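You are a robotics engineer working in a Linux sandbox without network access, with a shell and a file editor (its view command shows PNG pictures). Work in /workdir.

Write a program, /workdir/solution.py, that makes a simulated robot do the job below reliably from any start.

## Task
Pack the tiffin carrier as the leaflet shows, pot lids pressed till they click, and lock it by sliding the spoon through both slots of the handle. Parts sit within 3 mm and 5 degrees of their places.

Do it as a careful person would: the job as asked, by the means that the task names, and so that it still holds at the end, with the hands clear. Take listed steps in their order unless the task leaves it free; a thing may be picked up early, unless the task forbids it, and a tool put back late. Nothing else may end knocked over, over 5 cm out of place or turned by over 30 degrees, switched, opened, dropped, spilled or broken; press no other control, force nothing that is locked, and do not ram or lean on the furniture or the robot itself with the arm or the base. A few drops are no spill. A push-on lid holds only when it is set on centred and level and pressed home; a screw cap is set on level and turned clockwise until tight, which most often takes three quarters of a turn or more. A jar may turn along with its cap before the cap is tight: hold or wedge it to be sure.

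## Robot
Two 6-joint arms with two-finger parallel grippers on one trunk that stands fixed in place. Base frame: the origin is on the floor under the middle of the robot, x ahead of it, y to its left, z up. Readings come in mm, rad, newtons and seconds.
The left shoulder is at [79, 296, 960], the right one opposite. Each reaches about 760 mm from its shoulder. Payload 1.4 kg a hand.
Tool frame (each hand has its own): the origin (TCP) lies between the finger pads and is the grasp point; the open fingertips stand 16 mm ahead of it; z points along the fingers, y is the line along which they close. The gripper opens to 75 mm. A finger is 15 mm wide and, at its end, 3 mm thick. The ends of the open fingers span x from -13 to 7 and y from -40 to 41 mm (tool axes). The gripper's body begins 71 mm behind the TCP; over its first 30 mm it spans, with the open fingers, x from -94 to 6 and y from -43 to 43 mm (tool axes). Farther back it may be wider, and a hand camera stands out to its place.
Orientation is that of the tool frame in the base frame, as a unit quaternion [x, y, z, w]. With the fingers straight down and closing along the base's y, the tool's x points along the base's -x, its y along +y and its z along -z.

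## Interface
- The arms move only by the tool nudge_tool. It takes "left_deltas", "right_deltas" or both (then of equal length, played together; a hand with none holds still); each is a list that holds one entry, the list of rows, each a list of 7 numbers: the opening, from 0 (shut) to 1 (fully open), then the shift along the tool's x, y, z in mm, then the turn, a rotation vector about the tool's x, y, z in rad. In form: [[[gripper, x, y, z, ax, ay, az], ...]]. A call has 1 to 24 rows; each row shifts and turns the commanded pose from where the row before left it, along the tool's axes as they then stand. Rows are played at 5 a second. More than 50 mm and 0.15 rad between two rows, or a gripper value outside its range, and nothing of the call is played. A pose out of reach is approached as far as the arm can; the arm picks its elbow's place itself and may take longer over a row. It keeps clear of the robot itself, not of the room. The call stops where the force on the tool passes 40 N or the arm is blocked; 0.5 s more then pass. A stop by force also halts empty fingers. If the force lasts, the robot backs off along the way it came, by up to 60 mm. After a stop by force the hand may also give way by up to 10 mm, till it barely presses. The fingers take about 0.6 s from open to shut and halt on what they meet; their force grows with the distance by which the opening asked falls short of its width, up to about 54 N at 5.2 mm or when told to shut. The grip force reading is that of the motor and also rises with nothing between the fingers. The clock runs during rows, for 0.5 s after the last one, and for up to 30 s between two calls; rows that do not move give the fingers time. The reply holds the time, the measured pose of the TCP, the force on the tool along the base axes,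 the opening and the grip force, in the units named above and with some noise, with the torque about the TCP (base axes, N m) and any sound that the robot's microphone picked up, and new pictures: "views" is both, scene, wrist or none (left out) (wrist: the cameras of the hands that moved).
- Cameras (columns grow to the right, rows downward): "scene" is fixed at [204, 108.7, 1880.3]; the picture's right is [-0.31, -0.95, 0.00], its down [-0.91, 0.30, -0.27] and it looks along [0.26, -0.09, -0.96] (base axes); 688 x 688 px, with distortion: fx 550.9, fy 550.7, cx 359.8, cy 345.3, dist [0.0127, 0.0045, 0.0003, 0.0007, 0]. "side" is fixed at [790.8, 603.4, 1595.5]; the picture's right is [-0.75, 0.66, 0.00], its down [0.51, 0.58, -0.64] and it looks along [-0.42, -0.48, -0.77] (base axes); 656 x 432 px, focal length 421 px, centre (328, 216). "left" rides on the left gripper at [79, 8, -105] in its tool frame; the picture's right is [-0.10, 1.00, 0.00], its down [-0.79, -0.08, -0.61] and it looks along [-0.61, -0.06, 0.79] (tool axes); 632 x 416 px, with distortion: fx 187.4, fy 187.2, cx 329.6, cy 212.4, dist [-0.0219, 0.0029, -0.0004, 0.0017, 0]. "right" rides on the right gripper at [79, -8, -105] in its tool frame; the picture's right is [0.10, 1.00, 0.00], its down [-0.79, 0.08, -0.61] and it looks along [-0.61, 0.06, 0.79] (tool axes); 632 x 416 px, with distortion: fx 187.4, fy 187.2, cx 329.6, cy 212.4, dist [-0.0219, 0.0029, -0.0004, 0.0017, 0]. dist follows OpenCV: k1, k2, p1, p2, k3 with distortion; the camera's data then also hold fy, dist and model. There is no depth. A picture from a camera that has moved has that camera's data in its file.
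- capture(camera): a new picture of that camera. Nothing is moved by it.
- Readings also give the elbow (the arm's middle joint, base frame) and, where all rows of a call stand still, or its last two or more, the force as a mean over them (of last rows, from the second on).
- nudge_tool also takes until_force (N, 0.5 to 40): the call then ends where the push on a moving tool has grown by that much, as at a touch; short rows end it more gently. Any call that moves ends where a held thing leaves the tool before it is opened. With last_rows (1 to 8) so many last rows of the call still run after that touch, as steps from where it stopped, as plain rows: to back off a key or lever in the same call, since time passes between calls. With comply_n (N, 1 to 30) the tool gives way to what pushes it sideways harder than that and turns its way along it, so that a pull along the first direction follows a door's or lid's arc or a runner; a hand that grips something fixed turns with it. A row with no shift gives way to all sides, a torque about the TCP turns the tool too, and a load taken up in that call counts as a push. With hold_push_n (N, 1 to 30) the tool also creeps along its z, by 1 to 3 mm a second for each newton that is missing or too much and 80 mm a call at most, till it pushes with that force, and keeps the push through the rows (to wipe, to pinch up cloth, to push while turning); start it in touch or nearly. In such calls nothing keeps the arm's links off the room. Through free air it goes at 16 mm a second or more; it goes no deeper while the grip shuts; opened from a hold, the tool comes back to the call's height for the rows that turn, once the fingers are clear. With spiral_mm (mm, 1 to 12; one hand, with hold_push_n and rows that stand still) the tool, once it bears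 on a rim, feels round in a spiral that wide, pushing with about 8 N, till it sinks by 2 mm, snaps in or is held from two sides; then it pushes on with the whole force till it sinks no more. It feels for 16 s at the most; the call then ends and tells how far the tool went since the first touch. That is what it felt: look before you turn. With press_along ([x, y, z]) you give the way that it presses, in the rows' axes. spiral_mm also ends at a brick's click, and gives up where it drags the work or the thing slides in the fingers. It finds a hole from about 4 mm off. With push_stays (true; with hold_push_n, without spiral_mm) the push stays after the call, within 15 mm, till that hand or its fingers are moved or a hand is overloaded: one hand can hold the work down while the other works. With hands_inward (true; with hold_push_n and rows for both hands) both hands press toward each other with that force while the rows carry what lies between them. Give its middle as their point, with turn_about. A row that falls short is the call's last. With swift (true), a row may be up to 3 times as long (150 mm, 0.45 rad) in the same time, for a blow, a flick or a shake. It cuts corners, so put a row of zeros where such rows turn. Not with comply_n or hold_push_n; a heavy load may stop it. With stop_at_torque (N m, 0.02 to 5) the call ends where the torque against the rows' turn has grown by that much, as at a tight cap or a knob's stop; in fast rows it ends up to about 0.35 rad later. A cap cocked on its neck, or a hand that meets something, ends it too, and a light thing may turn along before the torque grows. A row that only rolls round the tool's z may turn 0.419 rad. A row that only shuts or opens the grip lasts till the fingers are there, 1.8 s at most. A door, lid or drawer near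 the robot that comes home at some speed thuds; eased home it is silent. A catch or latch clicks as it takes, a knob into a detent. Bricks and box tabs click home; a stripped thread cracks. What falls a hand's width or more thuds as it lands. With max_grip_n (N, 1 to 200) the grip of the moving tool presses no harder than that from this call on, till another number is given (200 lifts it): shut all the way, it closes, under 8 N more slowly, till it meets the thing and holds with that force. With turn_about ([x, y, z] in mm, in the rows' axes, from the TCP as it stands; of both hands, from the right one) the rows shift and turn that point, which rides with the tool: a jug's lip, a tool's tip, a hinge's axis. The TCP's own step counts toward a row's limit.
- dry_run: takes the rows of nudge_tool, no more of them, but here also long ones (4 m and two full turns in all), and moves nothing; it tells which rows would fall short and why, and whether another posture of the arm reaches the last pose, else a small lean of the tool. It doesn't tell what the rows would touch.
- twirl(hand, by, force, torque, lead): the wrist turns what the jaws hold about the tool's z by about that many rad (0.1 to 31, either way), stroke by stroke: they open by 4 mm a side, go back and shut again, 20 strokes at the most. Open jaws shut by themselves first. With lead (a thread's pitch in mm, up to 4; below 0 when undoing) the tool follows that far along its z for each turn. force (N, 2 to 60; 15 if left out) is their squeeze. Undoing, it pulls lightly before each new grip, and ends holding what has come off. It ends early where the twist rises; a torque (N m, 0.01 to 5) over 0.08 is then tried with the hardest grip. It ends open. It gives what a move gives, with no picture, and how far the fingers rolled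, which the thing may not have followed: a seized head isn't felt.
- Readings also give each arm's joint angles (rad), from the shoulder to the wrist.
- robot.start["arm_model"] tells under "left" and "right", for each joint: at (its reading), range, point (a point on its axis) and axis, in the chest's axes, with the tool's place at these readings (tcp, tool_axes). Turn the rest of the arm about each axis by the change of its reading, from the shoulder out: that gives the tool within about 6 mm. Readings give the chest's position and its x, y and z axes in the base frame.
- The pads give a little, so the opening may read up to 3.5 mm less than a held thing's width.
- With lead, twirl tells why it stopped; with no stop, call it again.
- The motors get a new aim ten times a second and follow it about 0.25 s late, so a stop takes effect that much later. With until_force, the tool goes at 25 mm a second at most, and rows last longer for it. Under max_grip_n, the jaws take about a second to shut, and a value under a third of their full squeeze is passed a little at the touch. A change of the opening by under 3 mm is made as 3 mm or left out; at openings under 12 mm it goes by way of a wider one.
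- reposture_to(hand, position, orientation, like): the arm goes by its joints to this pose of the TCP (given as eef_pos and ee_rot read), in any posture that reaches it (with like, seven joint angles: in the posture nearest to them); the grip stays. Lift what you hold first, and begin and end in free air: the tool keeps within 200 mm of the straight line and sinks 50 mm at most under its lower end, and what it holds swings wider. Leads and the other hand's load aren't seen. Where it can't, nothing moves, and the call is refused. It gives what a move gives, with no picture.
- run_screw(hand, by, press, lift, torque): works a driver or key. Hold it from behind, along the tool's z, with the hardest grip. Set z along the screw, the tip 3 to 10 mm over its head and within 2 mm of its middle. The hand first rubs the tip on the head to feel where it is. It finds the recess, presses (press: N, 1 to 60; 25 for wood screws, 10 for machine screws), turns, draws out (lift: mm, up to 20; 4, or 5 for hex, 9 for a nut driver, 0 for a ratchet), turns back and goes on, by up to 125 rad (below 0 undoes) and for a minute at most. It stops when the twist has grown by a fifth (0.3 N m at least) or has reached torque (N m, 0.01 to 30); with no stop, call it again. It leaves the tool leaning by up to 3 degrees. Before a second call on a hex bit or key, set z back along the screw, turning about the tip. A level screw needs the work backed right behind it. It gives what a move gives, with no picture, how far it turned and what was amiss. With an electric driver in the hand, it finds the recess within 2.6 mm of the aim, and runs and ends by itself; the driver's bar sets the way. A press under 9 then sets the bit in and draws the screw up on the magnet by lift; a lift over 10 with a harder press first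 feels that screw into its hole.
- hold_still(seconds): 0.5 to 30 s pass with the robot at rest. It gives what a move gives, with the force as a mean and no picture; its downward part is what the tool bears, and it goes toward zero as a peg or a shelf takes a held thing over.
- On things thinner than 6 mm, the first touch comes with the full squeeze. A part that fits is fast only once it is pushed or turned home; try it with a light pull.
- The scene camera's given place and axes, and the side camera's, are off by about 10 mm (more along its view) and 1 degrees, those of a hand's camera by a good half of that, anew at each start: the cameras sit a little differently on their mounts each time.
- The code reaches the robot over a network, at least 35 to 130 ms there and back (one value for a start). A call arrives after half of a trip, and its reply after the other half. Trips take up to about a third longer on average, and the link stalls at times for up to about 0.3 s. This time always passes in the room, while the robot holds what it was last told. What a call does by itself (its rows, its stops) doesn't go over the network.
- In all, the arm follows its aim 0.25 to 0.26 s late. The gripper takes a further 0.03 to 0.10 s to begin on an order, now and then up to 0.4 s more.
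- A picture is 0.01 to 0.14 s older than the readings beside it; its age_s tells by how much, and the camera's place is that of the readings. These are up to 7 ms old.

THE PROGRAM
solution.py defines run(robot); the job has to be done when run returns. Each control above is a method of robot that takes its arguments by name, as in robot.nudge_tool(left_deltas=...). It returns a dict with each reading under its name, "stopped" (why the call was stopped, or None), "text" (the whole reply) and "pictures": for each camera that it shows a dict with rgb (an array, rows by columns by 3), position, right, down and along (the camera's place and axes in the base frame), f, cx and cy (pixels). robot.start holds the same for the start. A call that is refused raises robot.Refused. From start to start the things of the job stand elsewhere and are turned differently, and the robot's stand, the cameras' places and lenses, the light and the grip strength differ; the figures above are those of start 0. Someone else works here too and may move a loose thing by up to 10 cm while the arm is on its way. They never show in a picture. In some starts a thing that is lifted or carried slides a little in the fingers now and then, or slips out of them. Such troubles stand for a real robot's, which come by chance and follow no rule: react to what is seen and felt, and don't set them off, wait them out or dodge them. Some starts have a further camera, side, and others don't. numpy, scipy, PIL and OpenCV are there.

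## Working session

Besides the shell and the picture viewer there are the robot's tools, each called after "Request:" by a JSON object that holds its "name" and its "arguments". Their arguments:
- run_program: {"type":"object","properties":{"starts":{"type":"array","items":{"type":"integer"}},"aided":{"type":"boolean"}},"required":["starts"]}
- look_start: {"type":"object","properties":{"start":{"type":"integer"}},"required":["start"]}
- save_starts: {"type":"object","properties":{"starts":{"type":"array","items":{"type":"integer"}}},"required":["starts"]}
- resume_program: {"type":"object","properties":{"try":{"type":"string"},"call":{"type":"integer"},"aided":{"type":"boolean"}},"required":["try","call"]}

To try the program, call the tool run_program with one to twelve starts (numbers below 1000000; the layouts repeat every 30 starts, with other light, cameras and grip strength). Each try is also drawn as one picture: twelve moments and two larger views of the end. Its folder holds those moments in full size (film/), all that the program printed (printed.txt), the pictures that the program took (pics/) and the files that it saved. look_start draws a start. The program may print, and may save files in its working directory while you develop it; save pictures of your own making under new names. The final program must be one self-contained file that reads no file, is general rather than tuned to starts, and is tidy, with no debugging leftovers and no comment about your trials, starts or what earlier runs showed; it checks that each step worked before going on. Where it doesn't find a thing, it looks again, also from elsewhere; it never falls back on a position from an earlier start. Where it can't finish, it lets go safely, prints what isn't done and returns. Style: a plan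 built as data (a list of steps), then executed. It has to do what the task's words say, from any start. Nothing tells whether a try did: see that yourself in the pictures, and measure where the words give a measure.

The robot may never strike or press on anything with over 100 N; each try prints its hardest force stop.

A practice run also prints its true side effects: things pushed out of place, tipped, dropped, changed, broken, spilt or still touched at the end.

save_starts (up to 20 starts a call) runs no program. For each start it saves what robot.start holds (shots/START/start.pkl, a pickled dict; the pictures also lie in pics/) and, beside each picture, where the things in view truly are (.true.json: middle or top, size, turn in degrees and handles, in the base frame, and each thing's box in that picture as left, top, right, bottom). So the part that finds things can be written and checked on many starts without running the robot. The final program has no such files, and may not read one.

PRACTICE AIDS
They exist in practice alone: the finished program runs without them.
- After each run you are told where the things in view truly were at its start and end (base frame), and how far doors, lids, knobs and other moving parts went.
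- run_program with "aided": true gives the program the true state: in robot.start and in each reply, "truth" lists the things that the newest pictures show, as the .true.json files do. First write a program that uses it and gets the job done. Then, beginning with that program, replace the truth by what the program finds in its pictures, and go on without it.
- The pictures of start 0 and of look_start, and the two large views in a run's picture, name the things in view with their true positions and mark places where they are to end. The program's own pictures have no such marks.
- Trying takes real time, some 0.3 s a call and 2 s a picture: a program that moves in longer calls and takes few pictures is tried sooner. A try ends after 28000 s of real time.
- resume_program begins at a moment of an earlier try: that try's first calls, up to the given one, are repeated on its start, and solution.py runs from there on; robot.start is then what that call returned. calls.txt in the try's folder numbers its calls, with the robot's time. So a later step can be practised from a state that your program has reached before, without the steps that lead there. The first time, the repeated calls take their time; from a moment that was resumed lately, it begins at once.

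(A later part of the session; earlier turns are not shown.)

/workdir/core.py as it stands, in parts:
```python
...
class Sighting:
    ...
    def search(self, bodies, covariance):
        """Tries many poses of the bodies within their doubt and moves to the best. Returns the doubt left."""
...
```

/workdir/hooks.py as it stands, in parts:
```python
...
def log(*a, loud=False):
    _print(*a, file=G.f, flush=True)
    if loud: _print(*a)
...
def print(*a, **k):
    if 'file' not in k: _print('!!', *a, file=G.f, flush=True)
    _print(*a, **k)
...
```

Request:
{"name": "run_program", "arguments": {"starts": [35,37,92,95,122,142], "aided": true}}

```text
start 35: the program crashed; ended at 393 s after 310 calls; force stops 0; side effects: tc roll0 is still touched; picture: runs/038_start35/film.png
truly, at the start (base frame, mm): red tin middle [420.0, 295.0, 787.0], turned -90.0 degrees; chutney pot middle [370.0, -215.0, 776.0], turned 0.0 degrees; chutney pot middle [370.0, -285.0, 776.0], turned -90.0 degrees; chutney pot middle [370.0, -355.0, 776.0], turned -90.0 degrees; pitha roll middle [343.0, -440.0, 769.0], turned -90.0 degrees; cross divider middle [550.0, -240.0, 777.0], turned 0.0 degrees; orange laddoo middle [520.0, -367.0, 777.0], turned 0.0 degrees; white coconut laddoo middle [520.0, -437.0, 777.0], turned 0.0 degrees; green tin middle [580.0, 295.0, 787.0], turned -90.0 degrees; orange laddoo middle [590.0, -367.0, 777.0], turned 0.0 degrees; pitha roll middle [395.0, -440.0, 769.0], turned -90.0 degrees; pitha roll middle [447.0, -440.0, 769.0], turned -90.0 degrees; white coconut laddoo middle [590.0, -437.0, 777.0], turned 0.0 degrees; carrier lid middle [556.0, 127.0, 771.0], turned 3.0 degrees; carrier handle middle [410.0, -50.0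, 798.0], turned -90.0 degrees; locking spoon middle [325.0, -72.0, 775.0], turned -90.0 degrees
truly, at the end (base frame, mm): red tin middle [420.0, 295.0, 787.0], turned -90.0 degrees; chutney pot middle [370.0, -215.0, 776.0], turned 0.0 degrees; chutney pot middle [370.0, -285.0, 776.0], turned -90.0 degrees; chutney pot middle [370.0, -355.0, 776.0], turned -90.0 degrees; pitha roll middle [343.0, -439.0, 769.0], turned -90.0 degrees; cross divider middle [550.0, -240.0, 777.0], turned 0.0 degrees; orange laddoo middle [462.0, -328.0, 777.0], turned 96.0 degrees; white coconut laddoo middle [533.0, -429.0, 778.0], turned 13.0 degrees; green tin middle [580.0, 295.0, 787.0], turned -90.0 degrees; orange laddoo middle [601.0, -309.0, 777.0], turned 2.0 degrees; pitha roll middle [395.0, -440.0, 769.0], turned -90.0 degrees; pitha roll middle [447.0, -440.0, 769.0], turned -90.0 degrees; white coconut laddoo middle [590.0, -436.0, 777.0], turned 5.0 degrees; carrier lid middle [556.0, 127.0, 771.0], turned 3.0 degrees; carrier handle middle [410.0, -50.0, 798.0], turned -90.0 degrees; locking spoon middle [325.0, -72.0, 775.0], turned -90.0 degrees
Traceback (most recent call last):
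  File "solution.py", line 2198, in run
    series(rolls, cases, 10.3, lambda part, g: min(part.pose @ HALF_TURNS, key=lambda f: -arm.room((f @ g)[None])[0]))
    ~~~~~~^^^^^^^^^^^^^^^^^^^^^^^^^^^^^^^^^^^^^^^^^^^^^^^^^^^^^^^^^^^^^^^^^^^^^^^^^^^^^^^^^^^^^^^^^^^^^^^^^^^^^^^^^^^^
  File "solution.py", line 2180, in series
    up = moved(home @ tilt @ g, drop * Z); arm.play([arm.aim(moved(target, drop * Z)), arm.aim(up), arm.aim(up)])
                                           ~~~~~~~~^^^^^^^^^^^^^^^^^^^^^^^^^^^^^^^^^^^^^^^^^^^^^^^^^^^^^^^^^^^^^^
  File "solution.py", line 2062, in g
    try: r = f(*a, **k)
             ~^^^^^^^^^
  File "solution.py", line 1142, in play
    reply = self.robot.nudge_tool(**{self.side + "_deltas": [rows]}, **options)
  File "solution.py", line 2042, in call
    t = time.time(); r = getattr(G.robot, name)(**k); u = G.T.setdefault(name[:3], [0, 0]); G.dt = time.time() - t; u[0] += 1; u[1] += round(time.time() - t, 1); G.calls += 1; G.last = r
                         ~~~~~~~~~~~~~~~~~~~~~~^^^^^
Refused: row 2 steps farther than a row can; nothing moved

start 37: the program crashed; ended at 349 s after 251 calls; force stops 0; side effects: tc roll0 is still touched; picture: runs/038_start37/film.png
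truly, at the start (base frame, mm): red tin middle [420.0, 395.0, 787.0], turned -90.0 degrees; chutney pot middle [370.0, -115.0, 776.0], turned 0.0 degrees; chutney pot middle [370.0, -185.0, 776.0], turned -90.0 degrees; chutney pot middle [370.0, -255.0, 776.0], turned -90.0 degrees; pitha roll middle [343.0, -340.0, 769.0], turned -90.0 degrees; cross divider middle [550.0, -140.0, 777.0], turned 0.0 degrees; orange laddoo middle [520.0, -267.0, 777.0], turned 0.0 degrees; white coconut laddoo middle [520.0, -337.0, 777.0], turned 0.0 degrees; green tin middle [580.0, 398.0, 787.0], turned -90.0 degrees; orange laddoo middle [590.0, -267.0, 777.0], turned 0.0 degrees; pitha roll middle [395.0, -340.0, 769.0], turned -90.0 degrees; pitha roll middle [447.0, -340.0, 769.0], turned -90.0 degrees; white coconut laddoo middle [590.0, -337.0, 777.0], turned 0.0 degrees; carrier lid middle [551.0, 259.0, 771.0], turned -5.0 degrees; carrier handle middle [410.0, 50.0, 798.0], turned -90.0 degrees; locking spoon middle [325.0, 28.0, 775.0], turned -90.0 degrees
truly, at the end (base frame, mm): red tin middle [420.0, 395.0, 787.0], turned -90.0 degrees; chutney pot middle [370.0, -115.0, 776.0], turned 0.0 degrees; chutney pot middle [370.0, -185.0, 776.0], turned -90.0 degrees; chutney pot middle [370.0, -255.0, 776.0], turned -90.0 degrees; pitha roll middle [344.0, -339.0, 769.0], turned -90.0 degrees; cross divider middle [550.0, -140.0, 777.0], turned 0.0 degrees; orange laddoo middle [520.0, -267.0, 777.0], turned 0.0 degrees; white coconut laddoo middle [520.0, -336.0, 777.0], turned 6.0 degrees; green tin middle [580.0, 398.0, 787.0], turned -90.0 degrees; orange laddoo middle [590.0, -267.0, 777.0], turned 0.0 degrees; pitha roll middle [395.0, -340.0, 769.0],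 turned -90.0 degrees; pitha roll middle [447.0, -340.0, 769.0], turned -90.0 degrees; white coconut laddoo middle [590.0, -337.0, 777.0], turned 0.0 degrees; carrier lid middle [551.0, 259.0, 771.0], turned -5.0 degrees; carrier handle middle [410.0, 50.0, 798.0], turned -90.0 degrees; locking spoon middle [325.0, 28.0, 775.0], turned -90.0 degrees
Traceback (most recent call last):
  File "solution.py", line 2198, in run
    series(rolls, cases, 10.3, lambda part, g: min(part.pose @ HALF_TURNS, key=lambda f: -arm.room((f @ g)[None])[0]))
    ~~~~~~^^^^^^^^^^^^^^^^^^^^^^^^^^^^^^^^^^^^^^^^^^^^^^^^^^^^^^^^^^^^^^^^^^^^^^^^^^^^^^^^^^^^^^^^^^^^^^^^^^^^^^^^^^^^
  File "solution.py", line 2180, in series
    up = moved(home @ tilt @ g, drop * Z); arm.play([arm.aim(moved(target, drop * Z)), arm.aim(up), arm.aim(up)])
                                           ~~~~~~~~^^^^^^^^^^^^^^^^^^^^^^^^^^^^^^^^^^^^^^^^^^^^^^^^^^^^^^^^^^^^^^
  File "solution.py", line 2062, in g
    try: r = f(*a, **k)
             ~^^^^^^^^^
  File "solution.py", line 1142, in play
    reply = self.robot.nudge_tool(**{self.side + "_deltas": [rows]}, **options)
  File "solution.py", line 2042, in call
    t = time.time(); r = getattr(G.robot, name)(**k); u = G.T.setdefault(name[:3], [0, 0]); G.dt = time.time() - t; u[0] += 1; u[1] += round(time.time() - t, 1); G.calls += 1; G.last = r
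                         ~~~~~~~~~~~~~~~~~~~~~~^^^^^
Refused: row 2 steps farther than a row can; nothing moved

start 92: the program crashed; ended at 358 s after 277 calls; force stops 0; side effects: tc roll0 is still touched; picture: runs/038_start92/film.png
truly, at the start (base frame, mm): red tin middle [370.0, 295.0, 787.0], turned -90.0 degrees; chutney pot middle [320.0, -215.0, 776.0], turned 0.0 degrees; chutney pot middle [320.0, -285.0, 776.0], turned -90.0 degrees; chutney pot middle [320.0, -355.0, 776.0], turned -90.0 degrees; pitha roll middle [293.0, -440.0, 769.0], turned -90.0 degrees; cross divider middle [500.0, -240.0, 777.0], turned 0.0 degrees; orange laddoo middle [470.0, -367.0, 777.0], turned 0.0 degrees; white coconut laddoo middle [470.0, -437.0, 777.0], turned 0.0 degrees; green tin middle [530.0, 295.0, 787.0], turned -90.0 degrees; orange laddoo middle [540.0, -367.0, 777.0], turned 0.0 degrees; pitha roll middle [345.0, -440.0, 769.0], turned -90.0 degrees; pitha roll middle [397.0, -440.0, 769.0], turned -90.0 degrees; white coconut laddoo middle [540.0, -437.0, 777.0], turned 0.0 degrees; carrier lid middle [514.0, 147.0, 771.0], turned 2.0 degrees; carrier handle middle [360.0, -50.0, 798.0], turned -90.0 degrees; locking spoon middle [275.0, -72.0, 775.0], turned -90.0 degrees
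truly, at the end (base frame, mm): red tin middle [370.0, 295.0, 787.0], turned -90.0 degrees; chutney pot middle [320.0, -215.0, 776.0], turned 0.0 degrees; chutney pot middle [320.0, -285.0, 776.0], turned -90.0 degrees; chutney pot middle [320.0, -355.0, 776.0], turned -90.0 degrees; pitha roll middle [294.0, -440.0, 769.0], turned -90.0 degrees; cross divider middle [500.0, -240.0, 777.0], turned 0.0 degrees; orange laddoo middle [409.0, -382.0, 777.0], turned -153.0 degrees; white coconut laddoo middle [439.0, -404.0, 777.0], turned 77.0 degrees; green tin middle [530.0, 295.0, 787.0], turned -90.0 degrees; orange laddoo middle [540.0, -365.0, 777.0], turned 5.0 degrees; pitha roll middle [345.0, -440.0, 769.0], turned -90.0 degrees; pitha roll middle [397.0, -440.0, 769.0], turned -90.0 degrees; white coconut laddoo middle [540.0, -437.0, 777.0], turned 0.0 degrees; carrier lid middle [514.0, 147.0, 771.0], turned 2.0 degrees; carrier handle middle [360.0, -50.0, 798.0], turned -90.0 degrees; locking spoon middle [275.0, -72.0, 775.0], turned -90.0 degrees
Traceback (most recent call last):
  File "solution.py", line 2198, in run
    series(rolls, cases, 10.3, lambda part, g: min(part.pose @ HALF_TURNS, key=lambda f: -arm.room((f @ g)[None])[0]))
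    ~~~~~~^^^^^^^^^^^^^^^^^^^^^^^^^^^^^^^^^^^^^^^^^^^^^^^^^^^^^^^^^^^^^^^^^^^^^^^^^^^^^^^^^^^^^^^^^^^^^^^^^^^^^^^^^^^^
  File "solution.py", line 2180, in series
    up = moved(home @ tilt @ g, drop * Z); arm.play([arm.aim(moved(target, drop * Z)), arm.aim(up), arm.aim(up)])
                                           ~~~~~~~~^^^^^^^^^^^^^^^^^^^^^^^^^^^^^^^^^^^^^^^^^^^^^^^^^^^^^^^^^^^^^^
  File "solution.py", line 2062, in g
    try: r = f(*a, **k)
             ~^^^^^^^^^
  File "solution.py", line 1142, in play
    reply = self.robot.nudge_tool(**{self.side + "_deltas": [rows]}, **options)
  File "solution.py", line 2042, in call
    t = time.time(); r = getattr(G.robot, name)(**k); u = G.T.setdefault(name[:3], [0, 0]); G.dt = time.time() - t; u[0] += 1; u[1] += round(time.time() - t, 1); G.calls += 1; G.last = r
                         ~~~~~~~~~~~~~~~~~~~~~~^^^^^
Refused: row 2 steps farther than a row can; nothing moved

start 95: the program crashed; ended at 384 s after 303 calls; force stops 0; side effects: tc roll0 is still touched; picture: runs/038_start95/film.png
truly, at the start (base frame, mm): red tin middle [420.0, 295.0, 787.0], turned -90.0 degrees; chutney pot middle [370.0, -215.0, 776.0], turned 0.0 degrees; chutney pot middle [370.0, -285.0, 776.0], turned -90.0 degrees; chutney pot middle [370.0, -355.0, 776.0], turned -90.0 degrees; pitha roll middle [343.0, -440.0, 769.0], turned -90.0 degrees; cross divider middle [550.0, -240.0, 777.0], turned 0.0 degrees; orange laddoo middle [520.0, -367.0, 777.0], turned 0.0 degrees; white coconut laddoo middle [520.0, -437.0, 777.0], turned 0.0 degrees; green tin middle [580.0, 295.0, 787.0], turned -90.0 degrees; orange laddoo middle [590.0, -367.0, 777.0], turned 0.0 degrees; pitha roll middle [395.0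, -440.0, 769.0], turned -90.0 degrees; pitha roll middle [447.0, -440.0, 769.0], turned -90.0 degrees; white coconut laddoo middle [590.0, -437.0, 777.0], turned 0.0 degrees; carrier lid middle [556.0, 127.0, 771.0], turned 3.0 degrees; carrier handle middle [410.0, -50.0, 798.0], turned -90.0 degrees; locking spoon middle [325.0, -72.0, 775.0], turned -90.0 degrees
truly, at the end (base frame, mm): red tin middle [420.0, 295.0, 787.0], turned -90.0 degrees; chutney pot middle [370.0, -215.0, 776.0], turned 0.0 degrees; chutney pot middle [370.0, -285.0, 776.0], turned -90.0 degrees; chutney pot middle [370.0, -355.0, 776.0], turned -90.0 degrees; pitha roll middle [344.0, -438.0, 769.0], turned -89.0 degrees; cross divider middle [550.0, -240.0, 777.0], turned 0.0 degrees; orange laddoo middle [472.0, -359.0, 776.0], turned 152.0 degrees; white coconut laddoo middle [521.0, -435.0, 777.0], turned 5.0 degrees; green tin middle [580.0, 295.0, 787.0], turned -90.0 degrees; orange laddoo middle [688.0, -376.0, 777.0], turned 3.0 degrees; pitha roll middle [395.0, -440.0, 769.0], turned -90.0 degrees; pitha roll middle [447.0, -440.0, 769.0], turned -90.0 degrees; white coconut laddoo middle [590.0, -437.0, 777.0], turned 0.0 degrees; carrier lid middle [556.0, 127.0, 771.0], turned 3.0 degrees; carrier handle middle [410.0, -50.0, 798.0], turned -90.0 degrees; locking spoon middle [325.0, -72.0, 775.0], turned -90.0 degrees
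Traceback (most recent call last):
  File "solution.py", line 2198, in run
    series(rolls, cases, 10.3, lambda part, g: min(part.pose @ HALF_TURNS, key=lambda f: -arm.room((f @ g)[None])[0]))
    ~~~~~~^^^^^^^^^^^^^^^^^^^^^^^^^^^^^^^^^^^^^^^^^^^^^^^^^^^^^^^^^^^^^^^^^^^^^^^^^^^^^^^^^^^^^^^^^^^^^^^^^^^^^^^^^^^^
  File "solution.py", line 2180, in series
    up = moved(home @ tilt @ g, drop * Z); arm.play([arm.aim(moved(target, drop * Z)), arm.aim(up), arm.aim(up)])
                                           ~~~~~~~~^^^^^^^^^^^^^^^^^^^^^^^^^^^^^^^^^^^^^^^^^^^^^^^^^^^^^^^^^^^^^^
  File "solution.py", line 2062, in g
    try: r = f(*a, **k)
             ~^^^^^^^^^
  File "solution.py", line 1142, in play
    reply = self.robot.nudge_tool(**{self.side + "_deltas": [rows]}, **options)
  File "solution.py", line 2042, in call
    t = time.time(); r = getattr(G.robot, name)(**k); u = G.T.setdefault(name[:3], [0, 0]); G.dt = time.time() - t; u[0] += 1; u[1] += round(time.time() - t, 1); G.calls += 1; G.last = r
                         ~~~~~~~~~~~~~~~~~~~~~~^^^^^
Refused: row 2 steps farther than a row can; nothing moved

start 122: the program crashed; ended at 340 s after 236 calls; force stops 0; side effects: tc roll0 is still touched; picture: runs/038_start122/film.png
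truly, at the start (base frame, mm): red tin middle [370.0, 295.0, 787.0], turned -90.0 degrees; chutney pot middle [320.0, -215.0, 776.0], turned 0.0 degrees; chutney pot middle [320.0, -285.0, 776.0], turned -90.0 degrees; chutney pot middle [320.0, -355.0, 776.0], turned -90.0 degrees; pitha roll middle [293.0, -440.0, 769.0], turned -90.0 degrees; cross divider middle [500.0, -240.0, 777.0], turned 0.0 degrees; orange laddoo middle [470.0, -367.0, 777.0], turned 0.0 degrees; white coconut laddoo middle [470.0, -437.0, 777.0], turned 0.0 degrees; green tin middle [530.0, 295.0, 787.0], turned -90.0 degrees; orange laddoo middle [540.0, -367.0, 777.0], turned 0.0 degrees; pitha roll middle [345.0, -440.0, 769.0], turned -90.0 degrees; pitha roll middle [397.0, -440.0, 769.0], turned -90.0 degrees; white coconut laddoo middle [540.0, -437.0, 777.0], turned 0.0 degrees; carrier lid middle [514.0, 147.0, 771.0], turned 2.0 degrees; carrier handle middle [360.0, -50.0, 798.0], turned -90.0 degrees; locking spoon middle [275.0, -72.0, 775.0], turned -90.0 degrees
truly, at the end (base frame, mm): red tin middle [370.0, 295.0, 787.0], turned -90.0 degrees; chutney pot middle [320.0, -215.0, 776.0], turned 0.0 degrees; chutney pot middle [320.0, -285.0, 776.0], turned -90.0 degrees; chutney pot middle [320.0, -355.0, 776.0], turned -90.0 degrees; pitha roll middle [297.0, -440.0, 769.0], turned -89.0 degrees; cross divider middle [500.0, -240.0, 777.0], turned 0.0 degrees; orange laddoo middle [469.0, -366.0, 777.0], turned 6.0 degrees; white coconut laddoo middle [470.0, -437.0, 777.0], turned 0.0 degrees; green tin middle [530.0, 295.0, 787.0], turned -90.0 degrees; orange laddoo middle [540.0, -367.0, 777.0], turned 0.0 degrees; pitha roll middle [345.0, -440.0, 769.0],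 turned -90.0 degrees; pitha roll middle [397.0, -440.0, 769.0], turned -90.0 degrees; white coconut laddoo middle [540.0, -437.0, 777.0], turned 0.0 degrees; carrier lid middle [514.0, 147.0, 771.0], turned 2.0 degrees; carrier handle middle [360.0, -50.0, 798.0], turned -90.0 degrees; locking spoon middle [275.0, -72.0, 775.0], turned -90.0 degrees
Traceback (most recent call last):
  File "solution.py", line 2198, in run
    series(rolls, cases, 10.3, lambda part, g: min(part.pose @ HALF_TURNS, key=lambda f: -arm.room((f @ g)[None])[0]))
    ~~~~~~^^^^^^^^^^^^^^^^^^^^^^^^^^^^^^^^^^^^^^^^^^^^^^^^^^^^^^^^^^^^^^^^^^^^^^^^^^^^^^^^^^^^^^^^^^^^^^^^^^^^^^^^^^^^
  File "solution.py", line 2180, in series
    up = moved(home @ tilt @ g, drop * Z); arm.play([arm.aim(moved(target, drop * Z)), arm.aim(up), arm.aim(up)])
                                           ~~~~~~~~^^^^^^^^^^^^^^^^^^^^^^^^^^^^^^^^^^^^^^^^^^^^^^^^^^^^^^^^^^^^^^
  File "solution.py", line 2062, in g
    try: r = f(*a, **k)
             ~^^^^^^^^^
  File "solution.py", line 1142, in play
    reply = self.robot.nudge_tool(**{self.side + "_deltas": [rows]}, **options)
  File "solution.py", line 2042, in call
    t = time.time(); r = getattr(G.robot, name)(**k); u = G.T.setdefault(name[:3], [0, 0]); G.dt = time.time() - t; u[0] += 1; u[1] += round(time.time() - t, 1); G.calls += 1; G.last = r
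                         ~~~~~~~~~~~~~~~~~~~~~~^^^^^
Refused: row 2 steps farther than a row can; nothing moved

start 142: the program crashed; ended at 316 s after 242 calls; force stops 0; side effects: tc roll0 is still touched; picture: runs/038_start142/film.png
truly, at the start (base frame, mm): red tin middle [370.0, 395.0, 787.0], turned -90.0 degrees; chutney pot middle [320.0, -115.0, 776.0], turned 0.0 degrees; chutney pot middle [320.0, -185.0, 776.0], turned -90.0 degrees; chutney pot middle [320.0, -255.0, 776.0], turned -90.0 degrees; pitha roll middle [293.0, -340.0, 769.0], turned -90.0 degrees; cross divider middle [500.0, -140.0, 777.0], turned 0.0 degrees; orange laddoo middle [470.0, -267.0, 777.0], turned 0.0 degrees; white coconut laddoo middle [470.0, -337.0, 777.0], turned 0.0 degrees; green tin middle [530.0, 395.0, 787.0], turned -90.0 degrees; orange laddoo middle [540.0, -267.0, 777.0], turned 0.0 degrees; pitha roll middle [345.0, -340.0, 769.0], turned -90.0 degrees; pitha roll middle [397.0, -340.0, 769.0], turned -90.0 degrees; white coconut laddoo middle [540.0, -337.0, 777.0], turned 0.0 degrees; carrier lid middle [506.0, 228.0, 771.0], turned -3.0 degrees; carrier handle middle [360.0, 50.0, 798.0], turned -90.0 degrees; locking spoon middle [275.0, 28.0, 775.0], turned -90.0 degrees
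truly, at the end (base frame, mm): red tin middle [370.0, 395.0, 787.0], turned -90.0 degrees; chutney pot middle [320.0, -115.0, 776.0], turned 0.0 degrees; chutney pot middle [320.0, -185.0, 776.0], turned -90.0 degrees; chutney pot middle [320.0, -255.0, 776.0], turned -90.0 degrees; pitha roll middle [293.0, -340.0, 769.0], turned -90.0 degrees; cross divider middle [500.0, -140.0, 777.0], turned 0.0 degrees; orange laddoo middle [467.0, -259.0, 777.0], turned -32.0 degrees; white coconut laddoo middle [443.0, -303.0, 777.0], turned 32.0 degrees; green tin middle [530.0, 395.0, 787.0], turned -90.0 degrees; orange laddoo middle [540.0, -267.0, 777.0], turned 0.0 degrees; pitha roll middle [345.0, -340.0, 769.0], turned -90.0 degrees; pitha roll middle [397.0, -340.0, 769.0], turned -90.0 degrees; white coconut laddoo middle [540.0, -337.0, 777.0], turned 0.0 degrees; carrier lid middle [506.0, 228.0, 771.0], turned -3.0 degrees; carrier handle middle [360.0, 50.0, 798.0], turned -90.0 degrees; locking spoon middle [275.0, 28.0, 775.0], turned -90.0 degrees
Traceback (most recent call last):
  File "solution.py", line 2198, in run
    series(rolls, cases, 10.3, lambda part, g: min(part.pose @ HALF_TURNS, key=lambda f: -arm.room((f @ g)[None])[0]))
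    ~~~~~~^^^^^^^^^^^^^^^^^^^^^^^^^^^^^^^^^^^^^^^^^^^^^^^^^^^^^^^^^^^^^^^^^^^^^^^^^^^^^^^^^^^^^^^^^^^^^^^^^^^^^^^^^^^^
  File "solution.py", line 2180, in series
    up = moved(home @ tilt @ g, drop * Z); arm.play([arm.aim(moved(target, drop * Z)), arm.aim(up), arm.aim(up)])
                                           ~~~~~~~~^^^^^^^^^^^^^^^^^^^^^^^^^^^^^^^^^^^^^^^^^^^^^^^^^^^^^^^^^^^^^^
  File "solution.py", line 2062, in g
    try: r = f(*a, **k)
             ~^^^^^^^^^
  File "solution.py", line 1142, in play
    reply = self.robot.nudge_tool(**{self.side + "_deltas": [rows]}, **options)
  File "solution.py", line 2042, in call
    t = time.time(); r = getattr(G.robot, name)(**k); u = G.T.setdefault(name[:3], [0, 0]); G.dt = time.time() - t; u[0] += 1; u[1] += round(time.time() - t, 1); G.calls += 1; G.last = r
                         ~~~~~~~~~~~~~~~~~~~~~~^^^^^
Refused: row 2 steps farther than a row can; nothing moved
```

```bash
cd /workdir && head -20 runs/038_start35/log.txt; cat > t10.py <<'E'
import re,glob,collections,numpy as np,sys
R=collections.defaultdict(list)
for f in sorted(glob.glob('runs/%s_*/log.txt'%sys.argv[1])):
    s=f.split('start')[1].split('/')[0]
    for l in open(f):
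        if ' D ' in l or l.startswith('D '):
            m=re.search(r'D (\S+) miss (\S.*?) pre \[(.*?)\] post \[(.*?)\]',l)
            if not m: print('??',l); continue
            pre=np.array(m[3].replace(',',' ').split(),float); post=np.array(m[4].replace(',',' ').split(),float)
            d=post[:2]-pre[:2]
            R[m[1]].append((s,'T%d'%post[4] if post[4]>4 else '%d'%round(np.hypot(*d)),(post[3]-pre[3]+90)%180-90))
        elif ' X ' in l or l.startswith('X '): print(s,l.strip())
for k,r in R.items():
    by=collections.defaultdict(list)
    for s,x,y in r: by[s].append(x+('y%d'%y if k[0]=='t' else ''))
    print(k,' | '.join(s+': '+' '.join(v) for s,v in by.items()))
E
python3 t10.py 038
```

```text
   c1 l14 t3.5 r6.8 [139.9 504.7 1008.1] lag [1.7 -0.5 0.9] 0.2 F [-0 -1 -1] g75.0/0    
   c2 r9 t6.1 r4.7 [140.9 -504.5 1008.3] lag [0.7 0.1 0.7] 0.4 F [0 0 -1] g75.0/0    
 locate all 1
  LOOK 1 c3 scene 
   c4 l10 t16.6 r14.2 [353.9 240.6 1009.1] lag [1.1 0.3 0.3] 0.1 F [-3 -0 -2] g75.0/0    
  LOOK 2 c5 l hand[-25.7 2.5 3.6 0.2 0.5 -0.6] fg0.60 
   c6 l10 t20.2 r5.5 [140.3 503.8 1009.8] lag [2.2 0.3 -0.3] 0.3 F [0 -2 -2] g75.0/0    
   c7 r11 t24.0 r5.6 [544.9 -374.2 841.6] lag [3.1 -0.8 2.1] 0.3 F [-2 1 0] g75.0/0    
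   c8 r1 t25.1 r2.7 [545.6 -374.6 842.1] lag [2.4 -0.4 1.6] 0.1 F [-1 1 1] g49.0/0    {'max_grip_n': 200}
  LOOK 3 c9 r hand[-27.5 -4.0 21.9 -0.6 -0.9 -4.4] fg0.51  | orange laddoo 144 s0.57 c0.9 d[0.5 -1.3 0.1 0.0 0.0 0.0]
   c10 r3 t27.0 r2.9 [548.2 -377.5 842.5] lag [1.5 0.7 2.1] 0.4 F [3 -1 -0] g49.0/0    
   creep -> [-0.3 1.1 0.9] [0.2 -0.1 0.2] 
  LOOK 4 c11 r hand[1.8 0.2 -1.7 0.4 -0.2 0.1] fg0.52  | orange laddoo 144 s0.55 c1.0 d[-1.2 1.6 0.0 -0.0 0.0 0.0]
   c12 r3 t28.9 r2.8 [546.5 -373.8 809.7] lag [2.2 -0.3 0.5] 0.5 F [-0 -1 2] g49.0/0    
   creep -> [0.6 -0.8 -1.3] [-0.1 0.4 0.2] 
   c13 r3 t30.1 r2.3 [548.2 -374.2 790.2] lag [0.9 -0.5 -1.0] 0.5 F [-1 0 1] g49.0/0    {'max_grip_n': 200}
   c14 r1 t31.0 r2.0 [548.2 -374.2 790.2] lag [0.9 -0.5 -1.0] 0.5 F [-0 1 1] g49.0/0    
   c15 r1 t31.9 r1.0 [548.7 -375.2 788.3] lag [-0.4 0.2 -0.4] 0.2 F [0 0 0] g49.0/0    
   c16 r1 t32.7 r1.4 [547.5 -374.6 787.6] lag [-0.3 0.0 0.4] 0.4 F [1 0 -0] g49.0/0    
   creep -> [-0.4 0.0 0.8] [0.0 -0.3 -0.2] 
142 X r0d32 tumbled
35 X r0d27 tumbled
35 X r5d23 tumbled
35 X r10d20 the orange laddoo is not where it was
92 X r0d27 tumbled
92 X r0d27 tumbled
95 X r0d27 tumbled
r0d27 122: 1 0 0 0 0 0 0 1 | 142: 0 0 0 2 1 0 0 0 | 35: 1 1 1 T135 0 1 1 0 | 37: 1 0 0 0 1 0 0 1 | 92: 0 T147 T138 0 1 0 0 1 | 95: 0 0 0 0 0 0 0 T150
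r0d32 122: 1 1 0 0 0 0 0 0 | 142: 0 1 0 0 1 T142 0 0 | 35: 1 0 0 0 1 0 0 0 | 37: 1 1 1 1 0 1 0 0 | 92: 1 0 0 0 0 0 0 0 | 95: 0 0 0 0 0 0 0 0
r5d23 122: 1 0 0 0 0 1 0 1 | 142: 1 0 1 0 0 0 1 1 | 35: 0 0 0 1 1 0 1 T39 | 37: 1 0 0 0 0 0 1 1 | 92: 0 0 0 1 0 0 0 1 | 95: 0 0 1 1 1 0 0 1
r10d20 122: 0 1 0 0 2 1 0 1 | 142: 1 0 0 1 0 1 0 0 | 35: 1 1 0 0 0 2 0 | 37: 1 1 1 0 1 0 0 0 | 92: 1 1 0 1 1 0 0 1 | 95: 0 1 1 0 0 1 1 1
r10tip 122: 0 1 0 0 1 0 0 1 | 142: 1 0 1 0 1 0 0 1 | 35: 0 0 0 0 1 0 0 0 | 37: 1 0 0 0 1 0 0 0 | 92: 0 0 1 0 0 0 0 0 | 95: 1 0 0 2 1 0 0 1
r10wide 122: 1 0 0 0 0 1 0 1 | 142: 1 0 1 1 1 0 0 4 | 35: 1 0 1 1 0 1 2 0 | 37: 0 1 0 3 1 0 0 1 | 92: 0 0 3 0 0 0 0 0 | 95: 0 0 0 0 1 0 0 1
t5y0 122: 2y1 | 142: 1y0 | 35: 0y0 | 37: 1y0 | 92: 1y0 | 95: 1y1
```

```bash
cd /workdir && cat src/s9*.py
```

```text
# ---------------------------------------------------------------- how each part is handled

@dataclass
class Handling:
    """The tool's poses on a part to choose from, and the part's width between the pads.

    The fingers close in through the openings of `shut`, to the last one as far as `force` lets them, and the part may
    then lie `unsure` mm off. They are `spare` wider than the part as they come and `release` wider as they leave.
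    Where they don't fit in beside it, they let it go from one of the `drops`, each a height and its cost, and in one
    of the `tilts`, from which it rights itself. `slant` is what slanted pads cost, and `costs` are the grips' own.
    It sits right if it leans by less than `lean` degrees.
    """
    grips: np.ndarray
    width: float
    shut: tuple = (0,)
    force: float = 200.0
    unsure: float = 0.6
    spare: float = 12.0
    release: float = 4.0
    drops: tuple = ((0, 0),)
    tilts: tuple = (shift(),)
    slant: float = 0.0
    costs: tuple = (0,)
    lift: float = 55.0
    lean: float = 5.0


def grips(places, holds, rolls=(0,)):
    return np.array([place @ turn(X, roll) @ hold for place, hold, roll in product(places, holds, rolls)])


def both_ways(places):
    return [place @ way for place in places for way in HALF_TURNS]


ACROSS = turn(Z, 90)
TIN_RIMS = both_ways([way @ shift(0, 64, TIN_HEIGHT) for way in headings(10) if abs(way[1, 1]) < 0.9])
TIN = Handling(grips(TIN_RIMS, [pinch(20, pitch) for pitch in range(10, 61, 10)]), 3, spare=20, release=12, lean=2.6)
LADDOO = Handling(grips([shift(z=17.3)], [nip(3.5, 13.5, pitch) for pitch in range(0, 51, 5)], range(-10, 11, 5)),
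                  37, shut=(34,), force=3, unsure=1.6, release=3, drops=((14, 0), (17, 1), (20, 2.5), (23, 6), (27, 11)))
ROLL_TILTS = tuple(shift(0.013 * angle * abs(angle), 0, 10.3) @ turn(Y, angle) @ shift(z=-10.3) for angle in range(-20, 21, 5))
BOWL = [shift(0, -88.2, 2.5) @ ACROSS]
SPOON_GRIPS = [grips(BOWL, [nip(x, z, pitch) for pitch in range(10, 51, 5)], (-10, 0, 10)) for x, z in ((-2, 6), (2, 12.5))]
HANDLING = {
    "frame": Handling(grips(both_ways([shift(0, 69, STRAP_TOP - 11)]), [nip(-2, 3, pitch) for pitch in range(10, 61, 10)]),
                      2.8, spare=22, release=16, lift=12),
    "red tin": TIN, "green tin": TIN, "yellow tin": TIN, "orange laddoo": LADDOO, "white laddoo": LADDOO,
    "pot": Handling(grips([shift(z=35)], [pinch(10, pitch) for pitch in range(0, 56, 5)]),
                    40, shut=(37,), force=15, release=3, drops=((0, 0), (4, 2))),
    "pot lid": Handling(grips([shift(z=11)], [pinch(7, pitch) for pitch in range(0, 56, 5)]), 45.5, release=3),
    "divider": Handling(grips(both_ways([turn(Z, 45) @ shift(x, 0, 36) for x in range(24, 36, 2)]),
                              [pinch(16, pitch) for pitch in (20, 30, 40, 45, 50)]), 2.6, spare=20, release=10),
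    "roll": Handling(grips([shift(0, y, 10.3) @ ACROSS for y in range(-12, 13, 6)], [nip(2.5, 13, pitch) for pitch in range(0, 51, 5)]),
                     21, shut=(25.6, 19.55), force=1.5, spare=11, tilts=ROLL_TILTS, slant=25,
                     drops=((0, 0), (4, 0.5), (8, 1), (12, 2), (16, 3), (21, 5), (26, 9))),
    "carrier lid": Handling(grips([shift(z=24)], [pinch(8, pitch) for pitch in range(10, 51, 5)]),
                            28.4, force=40, spare=16, release=10, lean=2.6),
    "handle": Handling(grips([shift(z=70.3) @ ACROSS], [nip(-2, 6, pitch) for pitch in range(0, 51, 10)], range(-75, 76, 15)),
                       17, release=10),
    "spoon": Handling(np.concatenate(SPOON_GRIPS), 34, release=10, slant=120, costs=np.repeat((0, 5), len(SPOON_GRIPS[0]))),
}


# ---------------------------------------------------------------- the plan

@dataclass(eq=False)
class Step:
    """An action of the job on a part. Its place is given in the frame of its base, or in the world if it has none.

    The part comes by way of the `entry` offsets from that place, with a look at each. One that `clicks` is pressed home.
    """
    action: str
    name: str
    base: str = None
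    place: np.ndarray = None
    entry: tuple = ()
    clicks: bool = False


def from_above(*heights):
    return tuple((0, 0, height) for height in heights + (0,))


def between_the_straps(height, *lower):
    return ((-80, 0, height),) + from_above(height, *lower)


PLAN = [
    Step("draw_near", "frame", entry=from_above(12)),
    Step("pack", "red tin", "frame", shift(z=FRAME_FLOOR), between_the_straps(172, 150, 12)),
    Step("clear_away", "handle", entry=from_above(55, 12)),
    *[Step("pack", "pot", "red tin", pose(seat[:3, 3]), from_above(65, 22, 8)) for seat in SEATS[::-1]],
    *[Step("pack", "pot lid", "red tin", pose(seat[:3, 3] + 28 * Z), from_above(38, 22, 11), clicks=True) for seat in SEATS[::-1]],
    Step("lay_flat", "carrier lid", entry=from_above(55, 12)),
    Step("pack", "green tin", "frame", shift(z=FRAME_FLOOR + TIN_PITCH), between_the_straps(122, 100, 12)),
    Step("pack", "divider", "green tin", shift(z=TIN_FLOOR), from_above(65, 40, 12)),
    *[Step("pack", "orange laddoo", "green tin", shift(0, y, TIN_FLOOR), from_above(65, 35)) for y in (35, -35)],
    *[Step("pack", "white laddoo", "green tin", shift(x, 0, TIN_FLOOR), from_above(65, 35)) for x in (35, -35)],
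    Step("pack", "yellow tin", "frame", shift(z=FRAME_FLOOR + 2 * TIN_PITCH), between_the_straps(72, 50, 12)),
    *[Step("pack", "roll", "yellow tin", shift(x, 0, TIN_FLOOR), from_above(65, 28)) for x in (34, 0, -34)],
    Step("pack", "carrier lid", "yellow tin", shift(z=TIN_PITCH), between_the_straps(14)),
    Step("pack", "handle", "frame", shift(z=169.5), from_above(60, 45, 28)),
    Step("pack", "spoon", "frame", shift(0, -16.3, 181.6), tuple((0, -y, 0) for y in (200, 184, 174, 160, 100, 50, 36, 20, 0))),
]


# ---------------------------------------------------------------- the job

@dataclass
class Way:
    """Which arm takes which part from where with what grip. The turns are those that leave the part as it is."""
    cost: float
    arm: Arm
    part: Body
    origin: np.ndarray
    grip: np.ndarray
    put_turn: np.ndarray
    drop: float


class Job:
    """Carries out the steps of the plan."""

    ATTEMPTS = 5
    HOVER = 55.0
    GIVE = 8.0
    LEFT_BEHIND = 7.0
    TUMBLES = 1500.0
    EASY = 10.0
    WORTH_A_MOVE = 6.0

    def __init__(self, robot):
        self.world = World(robot)
        self.frame = self.world["frame"]
        self.lost, self.packed, self.homes, self.first_places = list(self.world.bodies), [], {}, {}
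        self.way, self.trail, self.faults = None, [], []
        self.random = np.random.default_rng(0)

    # -------- choosing

    def goal(self, step):
        """Where a step's part belongs. A base that is alike from both sides is taken as it faces the robot."""
        if step.base is None:
            return step.place
        base = self.world[step.base]
        return min(base.pose @ base.shape.turns, key=lambda frame: abs(yaw_of(frame))) @ step.place

    def candidates(self, step):
        """The parts that a step may use; one that lies amiss in the carrier comes first."""
        parts = [body for body in self.world.bodies if body.name == step.name and body not in self.packed]
        return [part for part in parts if part.parent is not None] or parts

    def choose(self, step, whim=0.0, reserve=0.0):
        """The easiest way to do a step that keeps a reserve to the arm's limits.

        With some whim, a way that is nearly as easy may be taken.
        """
        world, handling, parts, ways = self.world, HANDLING[step.name], self.candidates(step), []
        turns, goal = parts[0].shape.turns, self.goal(step)
        offsets = np.array(step.entry, float) @ goal[:3, :3].T
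        offsets = np.concatenate([between(pose(b), pose(a), 35, 1)[:, :3, 3] for a, b in zip(offsets, offsets[1:])])
        for arm in world.arms:
            picks = []
            for part in parts:
                tools = part.pose @ turns[:, None] @ handling.grips
                paths = [tools, drawn_back(tools, 25), drawn_back(tools, self.HOVER), moved(tools, handling.lift * Z)]
                picks.append(strain(arm, np.stack(paths, 2), handling.width + handling.spare, world.solids(), 4))
            for drop, drop_cost in handling.drops if np.isfinite(picks).any() else ():
                put_turns = np.array([way @ tilt for way in turns for tilt in handling.tilts if drop ** 2 * tilt_of(tilt) < self.TUMBLES])
                tools = goal @ put_turns[:, None] @ handling.grips
                low = moved(tools, (drop - 4 * step.clicks) * Z)
                paths = [low, drawn_back(low, 30)] + [moved(tools, np.maximum(offset, (-np.inf, -np.inf, drop))) for offset in offsets]
                puts = strain(arm, np.stack(paths, 2), handling.width + handling.release, world.solids(parts[0]), 2, reserve)
                puts += (handling.slant + 0.8 * drop) * np.abs(tools[..., 2, 1]) + drop_cost
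                puts += handling.costs + whim * self.random.random(puts.shape[1])
                for part, pick in zip(parts, picks):
                    k = np.argmin(pick.min(0) + puts.min(0))
                    ways.append(Way(pick[:, k].min() + puts[:, k].min(), arm, part, part.pose @ turns[pick[:, k].argmin()],
                                    handling.grips[k], put_turns[puts[:, k].argmin()], drop))
        way = min(ways, key=lambda way: way.cost, default=None)
        if way is None or not np.isfinite(way.cost):
            raise Setback(f"the {step.name} is out of reach")
        return way

    def rehearse(self, step, place, limit=np.inf):
        """By how much the later steps would be harder than easy if a step left its part at a place. Gives up at a limit."""
        world, packed = self.world, list(self.packed)
        before = [(body, body.parent, body.local) for body in world.bodies]
        spare_place, world[step.name].local, total = self.spare_place(), place, 0.0
        for later in PLAN[PLAN.index(step) + 1:]:
            if later.action == "clear_away":
                world[later.name].local = spare_place
            elif later.action == "pack" and total < limit:
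                try:
                    way = self.choose(later, reserve=2)
                    part, cost = way.part, way.cost
                except Setback:
                    part, cost = self.candidates(later)[0], 100.0
                total += max(0.0, cost - self.EASY)
                part.parent = world[later.base]
                part.local = inverse(part.parent.pose) @ self.goal(later)
                self.packed.append(part)
        for body, parent, local in before:
            body.parent, body.local = parent, local
        self.packed = packed
        return total

    def spare_place(self):
        """The place on the table that the first tin leaves free."""
        tin = self.world["red tin"]
        return pose(self.homes.get(tin, tin.pose)[:3, 3])

    # -------- moving and looking

    def travel(self, arm, goal):
        """Moves by a clear way: briskly where there is room, else in corrected steps after a look at the load."""
        corners, held = [], arm.load and arm.load.local
        for corner, clear in route(arm, goal, self.world.solids(arm.load)):
            if clear > (18 if arm.load else 12):
                corners.append(corner)
                continue
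            if corners:
                arm.go(corners)
                corners = []
                self.watch(arm, *[arm.load] * bool(arm.load))
                if arm.load and max(apart(held, arm.load.local)) > 10:
                    raise Setback(f"the {arm.load.name} has slid in the fingers")
            if not arm.creep(corner, 3, leg=40 + 8 * max(clear, 0)):
                raise Setback(f"something is in the way of the {arm.side} hand")
        if corners:
            arm.go(corners)

    def park(self, arm):
        if apart(arm.pose, arm.parking())[0] > 60:
            self.travel(arm, arm.parking())

    def watch(self, arm, *bodies):
        """Looks closely at things, any of which may have shifted a little.

        Where one fits badly, it tries whether that thing or the hand lies farther off. Other things that have plainly
        left their places are noted as lost. Returns the picture.
        """
        world, belief, picture = self.world, self.world.belief, self.world.take_picture(arm)
        before, outcomes = belief.snapshot(), []

        def suppose(suspects, factor, sway=0):
            belief.restore(before)
            belief.loosen(arm.hand, sway * np.diag(arm.PLAY))
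            for body in {*bodies, *suspects}:
                body.may_have_moved(factor if body in suspects else 1)
            world.sight(picture, arm)
            if factor + sway > 3:
                for body in suspects:
                    body.may_have_moved(2)
                world.sight(picture, arm)
            outcomes.append((sum(body.seen * body.support for body in world.bodies) - 4 * factor - 2 * sway, belief.snapshot()))
            belief.restore(max(outcomes, key=lambda outcome: outcome[0])[1])

        def missing():
            return [body for body in world.bodies if body.is_missing() and body not in (*bodies, *self.lost)]

        def gone(least):
            return [body for body in bodies if body.parent is None and world.fit(body) < least
                    or body is arm.load and body.seen > 120 and body.support < least - 0.06]

        suppose([], 1)
        suspects = [body for body in bodies if world.fit(body) < 0.3] + missing()
        if suspects:
            suppose(suspects, 3)
        suspects = gone(0.24)
        if suspects:
            suppose(suspects, 8)
            suppose(suspects, 1, sway=10)
        suspects = gone(0.24 if outcomes[0][0] < max(outcome[0] for outcome in outcomes) else 0.2)
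        if suspects:
            belief.restore(before)
            raise Setback(f"the {suspects[0].name} is not where it was", suspects)
        self.lost += missing()
        picture.pose = arm.camera.pose
        return picture

    def around(self, step):
        """The things that a step's part goes into."""
        return [body for body in self.world.bodies if step.base and self.world[step.base].rides_on(body)]

    # -------- taking and putting

    def take(self, way, step):
        arm, part, handling = way.arm, way.part, HANDLING[step.name]
        leans = tilt_of(way.origin) > 3
        part.settle(part.parent, way.origin, doubt(2, 2, 2, 2) if leans or part.parent else doubt(2, 0.3, 0.3, 2))
        self.travel(arm, drawn_back(part.pose @ way.grip, self.HOVER))
        arm.open_to(handling.width + handling.spare)
        self.watch(arm, part)
        if self.lost:
            raise Setback(f"the {self.lost[0].name} has been moved")
        self.trail = [drawn_back(part.pose @ way.grip, self.HOVER)]
        if apart(arm.pose, self.trail[0])[0] > 4:
            arm.creep(self.trail[0], 2.5)
            self.watch(arm, part)
        if not arm.creep(part.pose @ way.grip, 1.2, leg=30, give=self.GIVE):
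            raise Setback(f"the fingers came down on the {part.name}", [part])
        if not any(arm.grip(handling.shut, handling.force) and arm.holds(handling.width) for _ in range(4)):
            raise Setback(f"the fingers missed the {part.name}", [part])
        if part.parent is None:
            self.homes[part], exits = part.pose, [handling.lift * Z]
        else:
            exits = np.array(step.entry[-2::-1]) @ self.goal(step)[:3, :3].T
        off_centre = (inverse(arm.pose) @ part.pose @ way.grip)[1, 3]
        part.settle(arm.hand, moved(part.pose, -off_centre * arm.pose[:3, 1]), doubt(handling.unsure, handling.unsure, 1, 1))
        arm.load, arm.sounds, arm.passed, self.trail = part, [], [], []
        for target in [moved(arm.pose, offset) for offset in exits]:
            arm.creep(target, 6, leg=60)
        picture = self.watch(arm, part)
        if handling is TIN and self.world.find_heading(part, [picture], margin=80):
            self.watch(arm, part)

    def holding_at(self, way, step, offset):
        """The tool's pose when it holds the part at an offset from its place.

        A push-on lid is aimed a little short, since the soft wrist yields forward when it bears on the rim.
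        """
        if apart(way.part.local, inverse(way.grip))[1] > (5 if step.clicks else 12):
            raise Setback(f"the {step.name} has turned in the fingers")
        offset = np.maximum(offset, (-np.inf, -np.inf, way.drop))
        tool = self.goal(step) @ pose(offset) @ way.put_turn @ inverse(way.part.local)
        return moved(tool, 1.3 * step.clicks * tool[:3, 2] * [-1, -1, 0])

    def advance(self, way, step, start, end):
        """Brings the held part from one offset to the next.

        Where it catches, and stops the hand or pushes its base along, it tries again a little aside.
        """
        arm, is_last = way.arm, not any(end)
        forward = self.goal(step)[:3, :3] @ unit(np.subtract(end, start))
        across = (X, Y) if start[1] == end[1] else (X, Z)
        self.trail.append(arm.pose)
        for aside in [0 * X] + [size * axis for axis in across[::-1] for size in (1.5, -1.5)]:
            if aside.any():
                arm.creep(self.trail[-1], 3)
                self.watch(arm, way.part, *self.around(step))
                arm.creep(self.holding_at(way, step, start + aside), 1.0)
            if not arm.creep(self.holding_at(way, step, end + aside), 1.5 if is_last and not way.drop else 1.0, give=self.GIVE):
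                continue
            if not is_last:
                self.watch(arm, way.part, *self.around(step))
                if arm.miss(self.holding_at(way, step, end))[:3] @ forward < self.LEFT_BEHIND:
                    return
            elif not step.clicks or arm.press_down():
                return
        raise Setback(f"the {step.name} does not go in")

    def release(self, way, base):
        arm, part, handling = way.arm, way.part, HANDLING[way.part.name]
        if base is None or way.drop:
            floor = shift(z=TABLE_HEIGHT) if base is None else base.pose @ shift(z=TIN_FLOOR)
            above = inverse(floor) @ part.pose
            part.settle(base, floor @ shift(*above[:2, 3]) @ turn(Z, yaw_of(above)), doubt(2, 0.3, 0.3, 2))
        else:
            part.settle(base, part.pose, doubt(1.5, 1.5, 1.5, 1.5))
        arm.load, self.trail = None, []
        arm.open_to(max(handling.width, arm.gap + 1) + handling.release)
        arm.creep(drawn_back(arm.pose, 30), 6)

    def put(self, way, step):
        arm, part = way.arm, way.part
        self.travel(arm, self.holding_at(way, step, step.entry[0]))
        part.may_have_moved(2)
        self.watch(arm, part, *self.around(step))
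        if arm.error(self.holding_at(way, step, step.entry[0])) > 2.5:
            arm.creep(self.holding_at(way, step, step.entry[0]), 2)
        for start, end in zip(step.entry, step.entry[1:]):
            self.advance(way, step, start, end)
        self.release(way, step.base and self.world[step.base])
        self.watch(arm, part, *self.around(step))

    def move(self, step, whim):
        """Takes a part to its place and leaves it there."""
        self.way = way = self.choose(step, whim)
        for arm in self.world.arms:
            if arm is not way.arm:
                self.park(arm)
        self.take(way, step)
        self.put(way, step)

    def misfit(self, part, step):
        """How many mm a part is off its place, and by how many degrees it leans and is turned."""
        misses = [to_vector(inverse(self.goal(step) @ way) @ part.pose) * part.shape.shown for way in part.shape.turns]
        miss = min(misses, key=lambda miss: np.linalg.norm(miss[3:]))
        return np.linalg.norm(miss[:3] * [1, 1, 0.7]), np.degrees(np.hypot(*miss[3:5])), np.degrees(abs(miss[5]))

    # -------- the actions

    def is_vacant(self, place, body):
        """Whether a tin could stand at a place if the body were away."""
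        disc = carry(place, np.r_[ring(70, 8, 36), ring(35, 8)])
        return all(solid.distance(disc).min() > 12 for solid in self.world.solids(body))

    def move_if_easier(self, step, places, whim):
        """Moves a part to the best of some places if the later steps are then clearly easier."""
        part = self.world[step.name]
        best, least = None, self.rehearse(step, part.pose) - self.WORTH_A_MOVE
        for place in places:
            if least > (0 if best is None else 3) and self.is_vacant(place, part):
                total = self.rehearse(step, place, least)
                best, least = (place, total) if total < least else (best, least)
        if best is not None:
            self.move(replace(step, place=best), whim)

    def draw_near(self, step, whim):
        """Brings the empty frame better within reach, by less than 5 cm from where it was found."""
        home = min(self.first_places[self.frame] @ HALF_TURNS, key=lambda frame: abs(yaw_of(frame)))
        shifts = [np.maximum(41 * turn(Z, angle)[:3, 0], (-35, -41, 0)) for angle in (180, 200, 160, 215, 145, 232, 250, 110)]
        self.move_if_easier(step, [moved(home, offset) @ turn(Z, -16) for offset in shifts], whim)

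    def clear_away(self, step, whim):
        """Takes the handle from in front of the frame if it would hinder the hands there."""
        self.move_if_easier(step, [self.spare_place()], whim)

    def lay_flat(self, step, whim):
        """A lid that leans on a tin is laid down beside it, so that it doesn't fall when the tin is lifted."""
        lid = self.world[step.name]
        if tilt_of(lid.pose) > 5:
            downhill, below = unit(lid.pose[:3, 2] * [1, 1, 0]), pose((*lid.pose[:2, 3], TABLE_HEIGHT))
            places = [moved(below, far * turn(Z, angle)[:3, :3] @ downhill) for far in (35, 50) for angle in (0, 30, -30, 60, -60)]
            place = next((place for place in places if self.is_vacant(place, lid)), self.spare_place())
            self.move(replace(step, place=place), whim)

    def pack(self, step, whim):
        """Puts a part in its place and checks it there. A fault is only noted where the fingers can't take it again."""
        self.move(step, whim)
        distance, lean, twist = self.misfit(self.way.part, step)
        if (distance > 4 or lean > HANDLING[step.name].lean or twist > 5) and not step.clicks:
            fault = f"the {step.name} seems {distance:.1f} mm and {max(lean, twist):.1f} degrees off its place"
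            if not self.way.drop:
                raise Setback(fault)
            self.faults.append(fault)
        self.packed.append(self.way.part)

    # -------- after a setback

    def free_hand(self):
        """Takes the working hand back out the way it came, and puts back what it still holds."""
        way, trail, self.way, self.trail = self.way, self.trail, None, []
        if way is None:
            return
        arm, part, handling = way.arm, way.part, HANDLING[way.part.name]
        if arm.load and not arm.holds(handling.width):
            part.settle(None, shift(), np.zeros(6))
            arm.load = None
            self.lost.append(part)
        if not arm.load and arm.opening < handling.width:
            arm.open_to(handling.width + handling.release)
        for target in trail[::-1]:
            arm.creep(target, 3)
        if arm.load:
            self.way = way
            self.put_back(way)
            self.way = None

    def put_back(self, way):
        """Sets the held part down at its home: level if the arm can, else with the hand as it took it."""
        arm, part, lift = way.arm, way.part, HANDLING[way.part.name].lift * Z
        tools = self.homes[part] @ part.shape.turns @ np.array([inverse(part.local), way.grip])[:, None]
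        costs = strain(arm, np.stack([tools, moved(tools, lift)], 2), arm.gap + 8, self.world.solids(part), 4) + [[0], [3]]
        tool = tools.reshape(-1, 4, 4)[costs.argmin()]
        self.travel(arm, moved(tool, lift))
        arm.creep(tool, 2, leg=15, give=self.GIVE)
        self.release(replace(way, drop=0), None)
        self.lost.append(part)

    def find_lost(self):
        """Looks for the lost things. A spoon that has left its stand is sought anew, lower down."""
        world, spoon = self.world, self.world["spoon"]
        for arm in world.arms:
            self.park(arm)
        world.survey([body for body in world.bodies if body in self.lost and body.parent is None])
        self.first_places = self.first_places or {body: body.pose for body in world.bodies}
        if spoon in self.lost and spoon.shape is SPOON_ON_STAND and apart(spoon.pose, self.first_places[spoon])[0] > 12:
            spoon.own_shape = SPOON_ON_TABLE
            world.survey([spoon])
        self.lost = []

    def do(self, step):
        """Does one step, and begins it anew after a setback."""
        for attempt in range(self.ATTEMPTS):
            try:
                self.free_hand()
                if self.lost:
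                    self.find_lost()
                getattr(self, step.action)(step, whim=2.0 * attempt)
                self.way = None
                return True
            except Setback as setback:
                print(f"{step.name}: {setback}")
                self.lost += setback.lost
        return False

    def set_down(self):
        """Lowers what a hand could not put back till it rests on something, and lets go of it."""
        for arm in self.world.arms:
            if arm.load:
                arm.creep(moved(arm.pose, (TABLE_HEIGHT - arm.load.pose[2, 3]) * Z), 2, leg=15, give=self.GIVE)
                arm.load = None
                arm.open_to(arm.gap + 12)
                arm.creep(drawn_back(arm.pose, 30), 6)

    def finish(self):
        """Lets go of whatever is held and takes the hands away."""
        for action in self.free_hand, self.set_down, *[partial(self.park, arm) for arm in self.world.arms]:
            try:
                action()
            except Setback as setback:
                print(setback)


def run(robot):
    job, steps = Job(robot), list(PLAN)
    while steps and job.do(steps[0]):
        steps.pop(0)
    job.finish()
    left = [step.name for step in steps if step.action == "pack"]
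    print("Not done: " + ", ".join(left) if left else "The carrier is packed and locked.", *job.faults, sep="\n")
```

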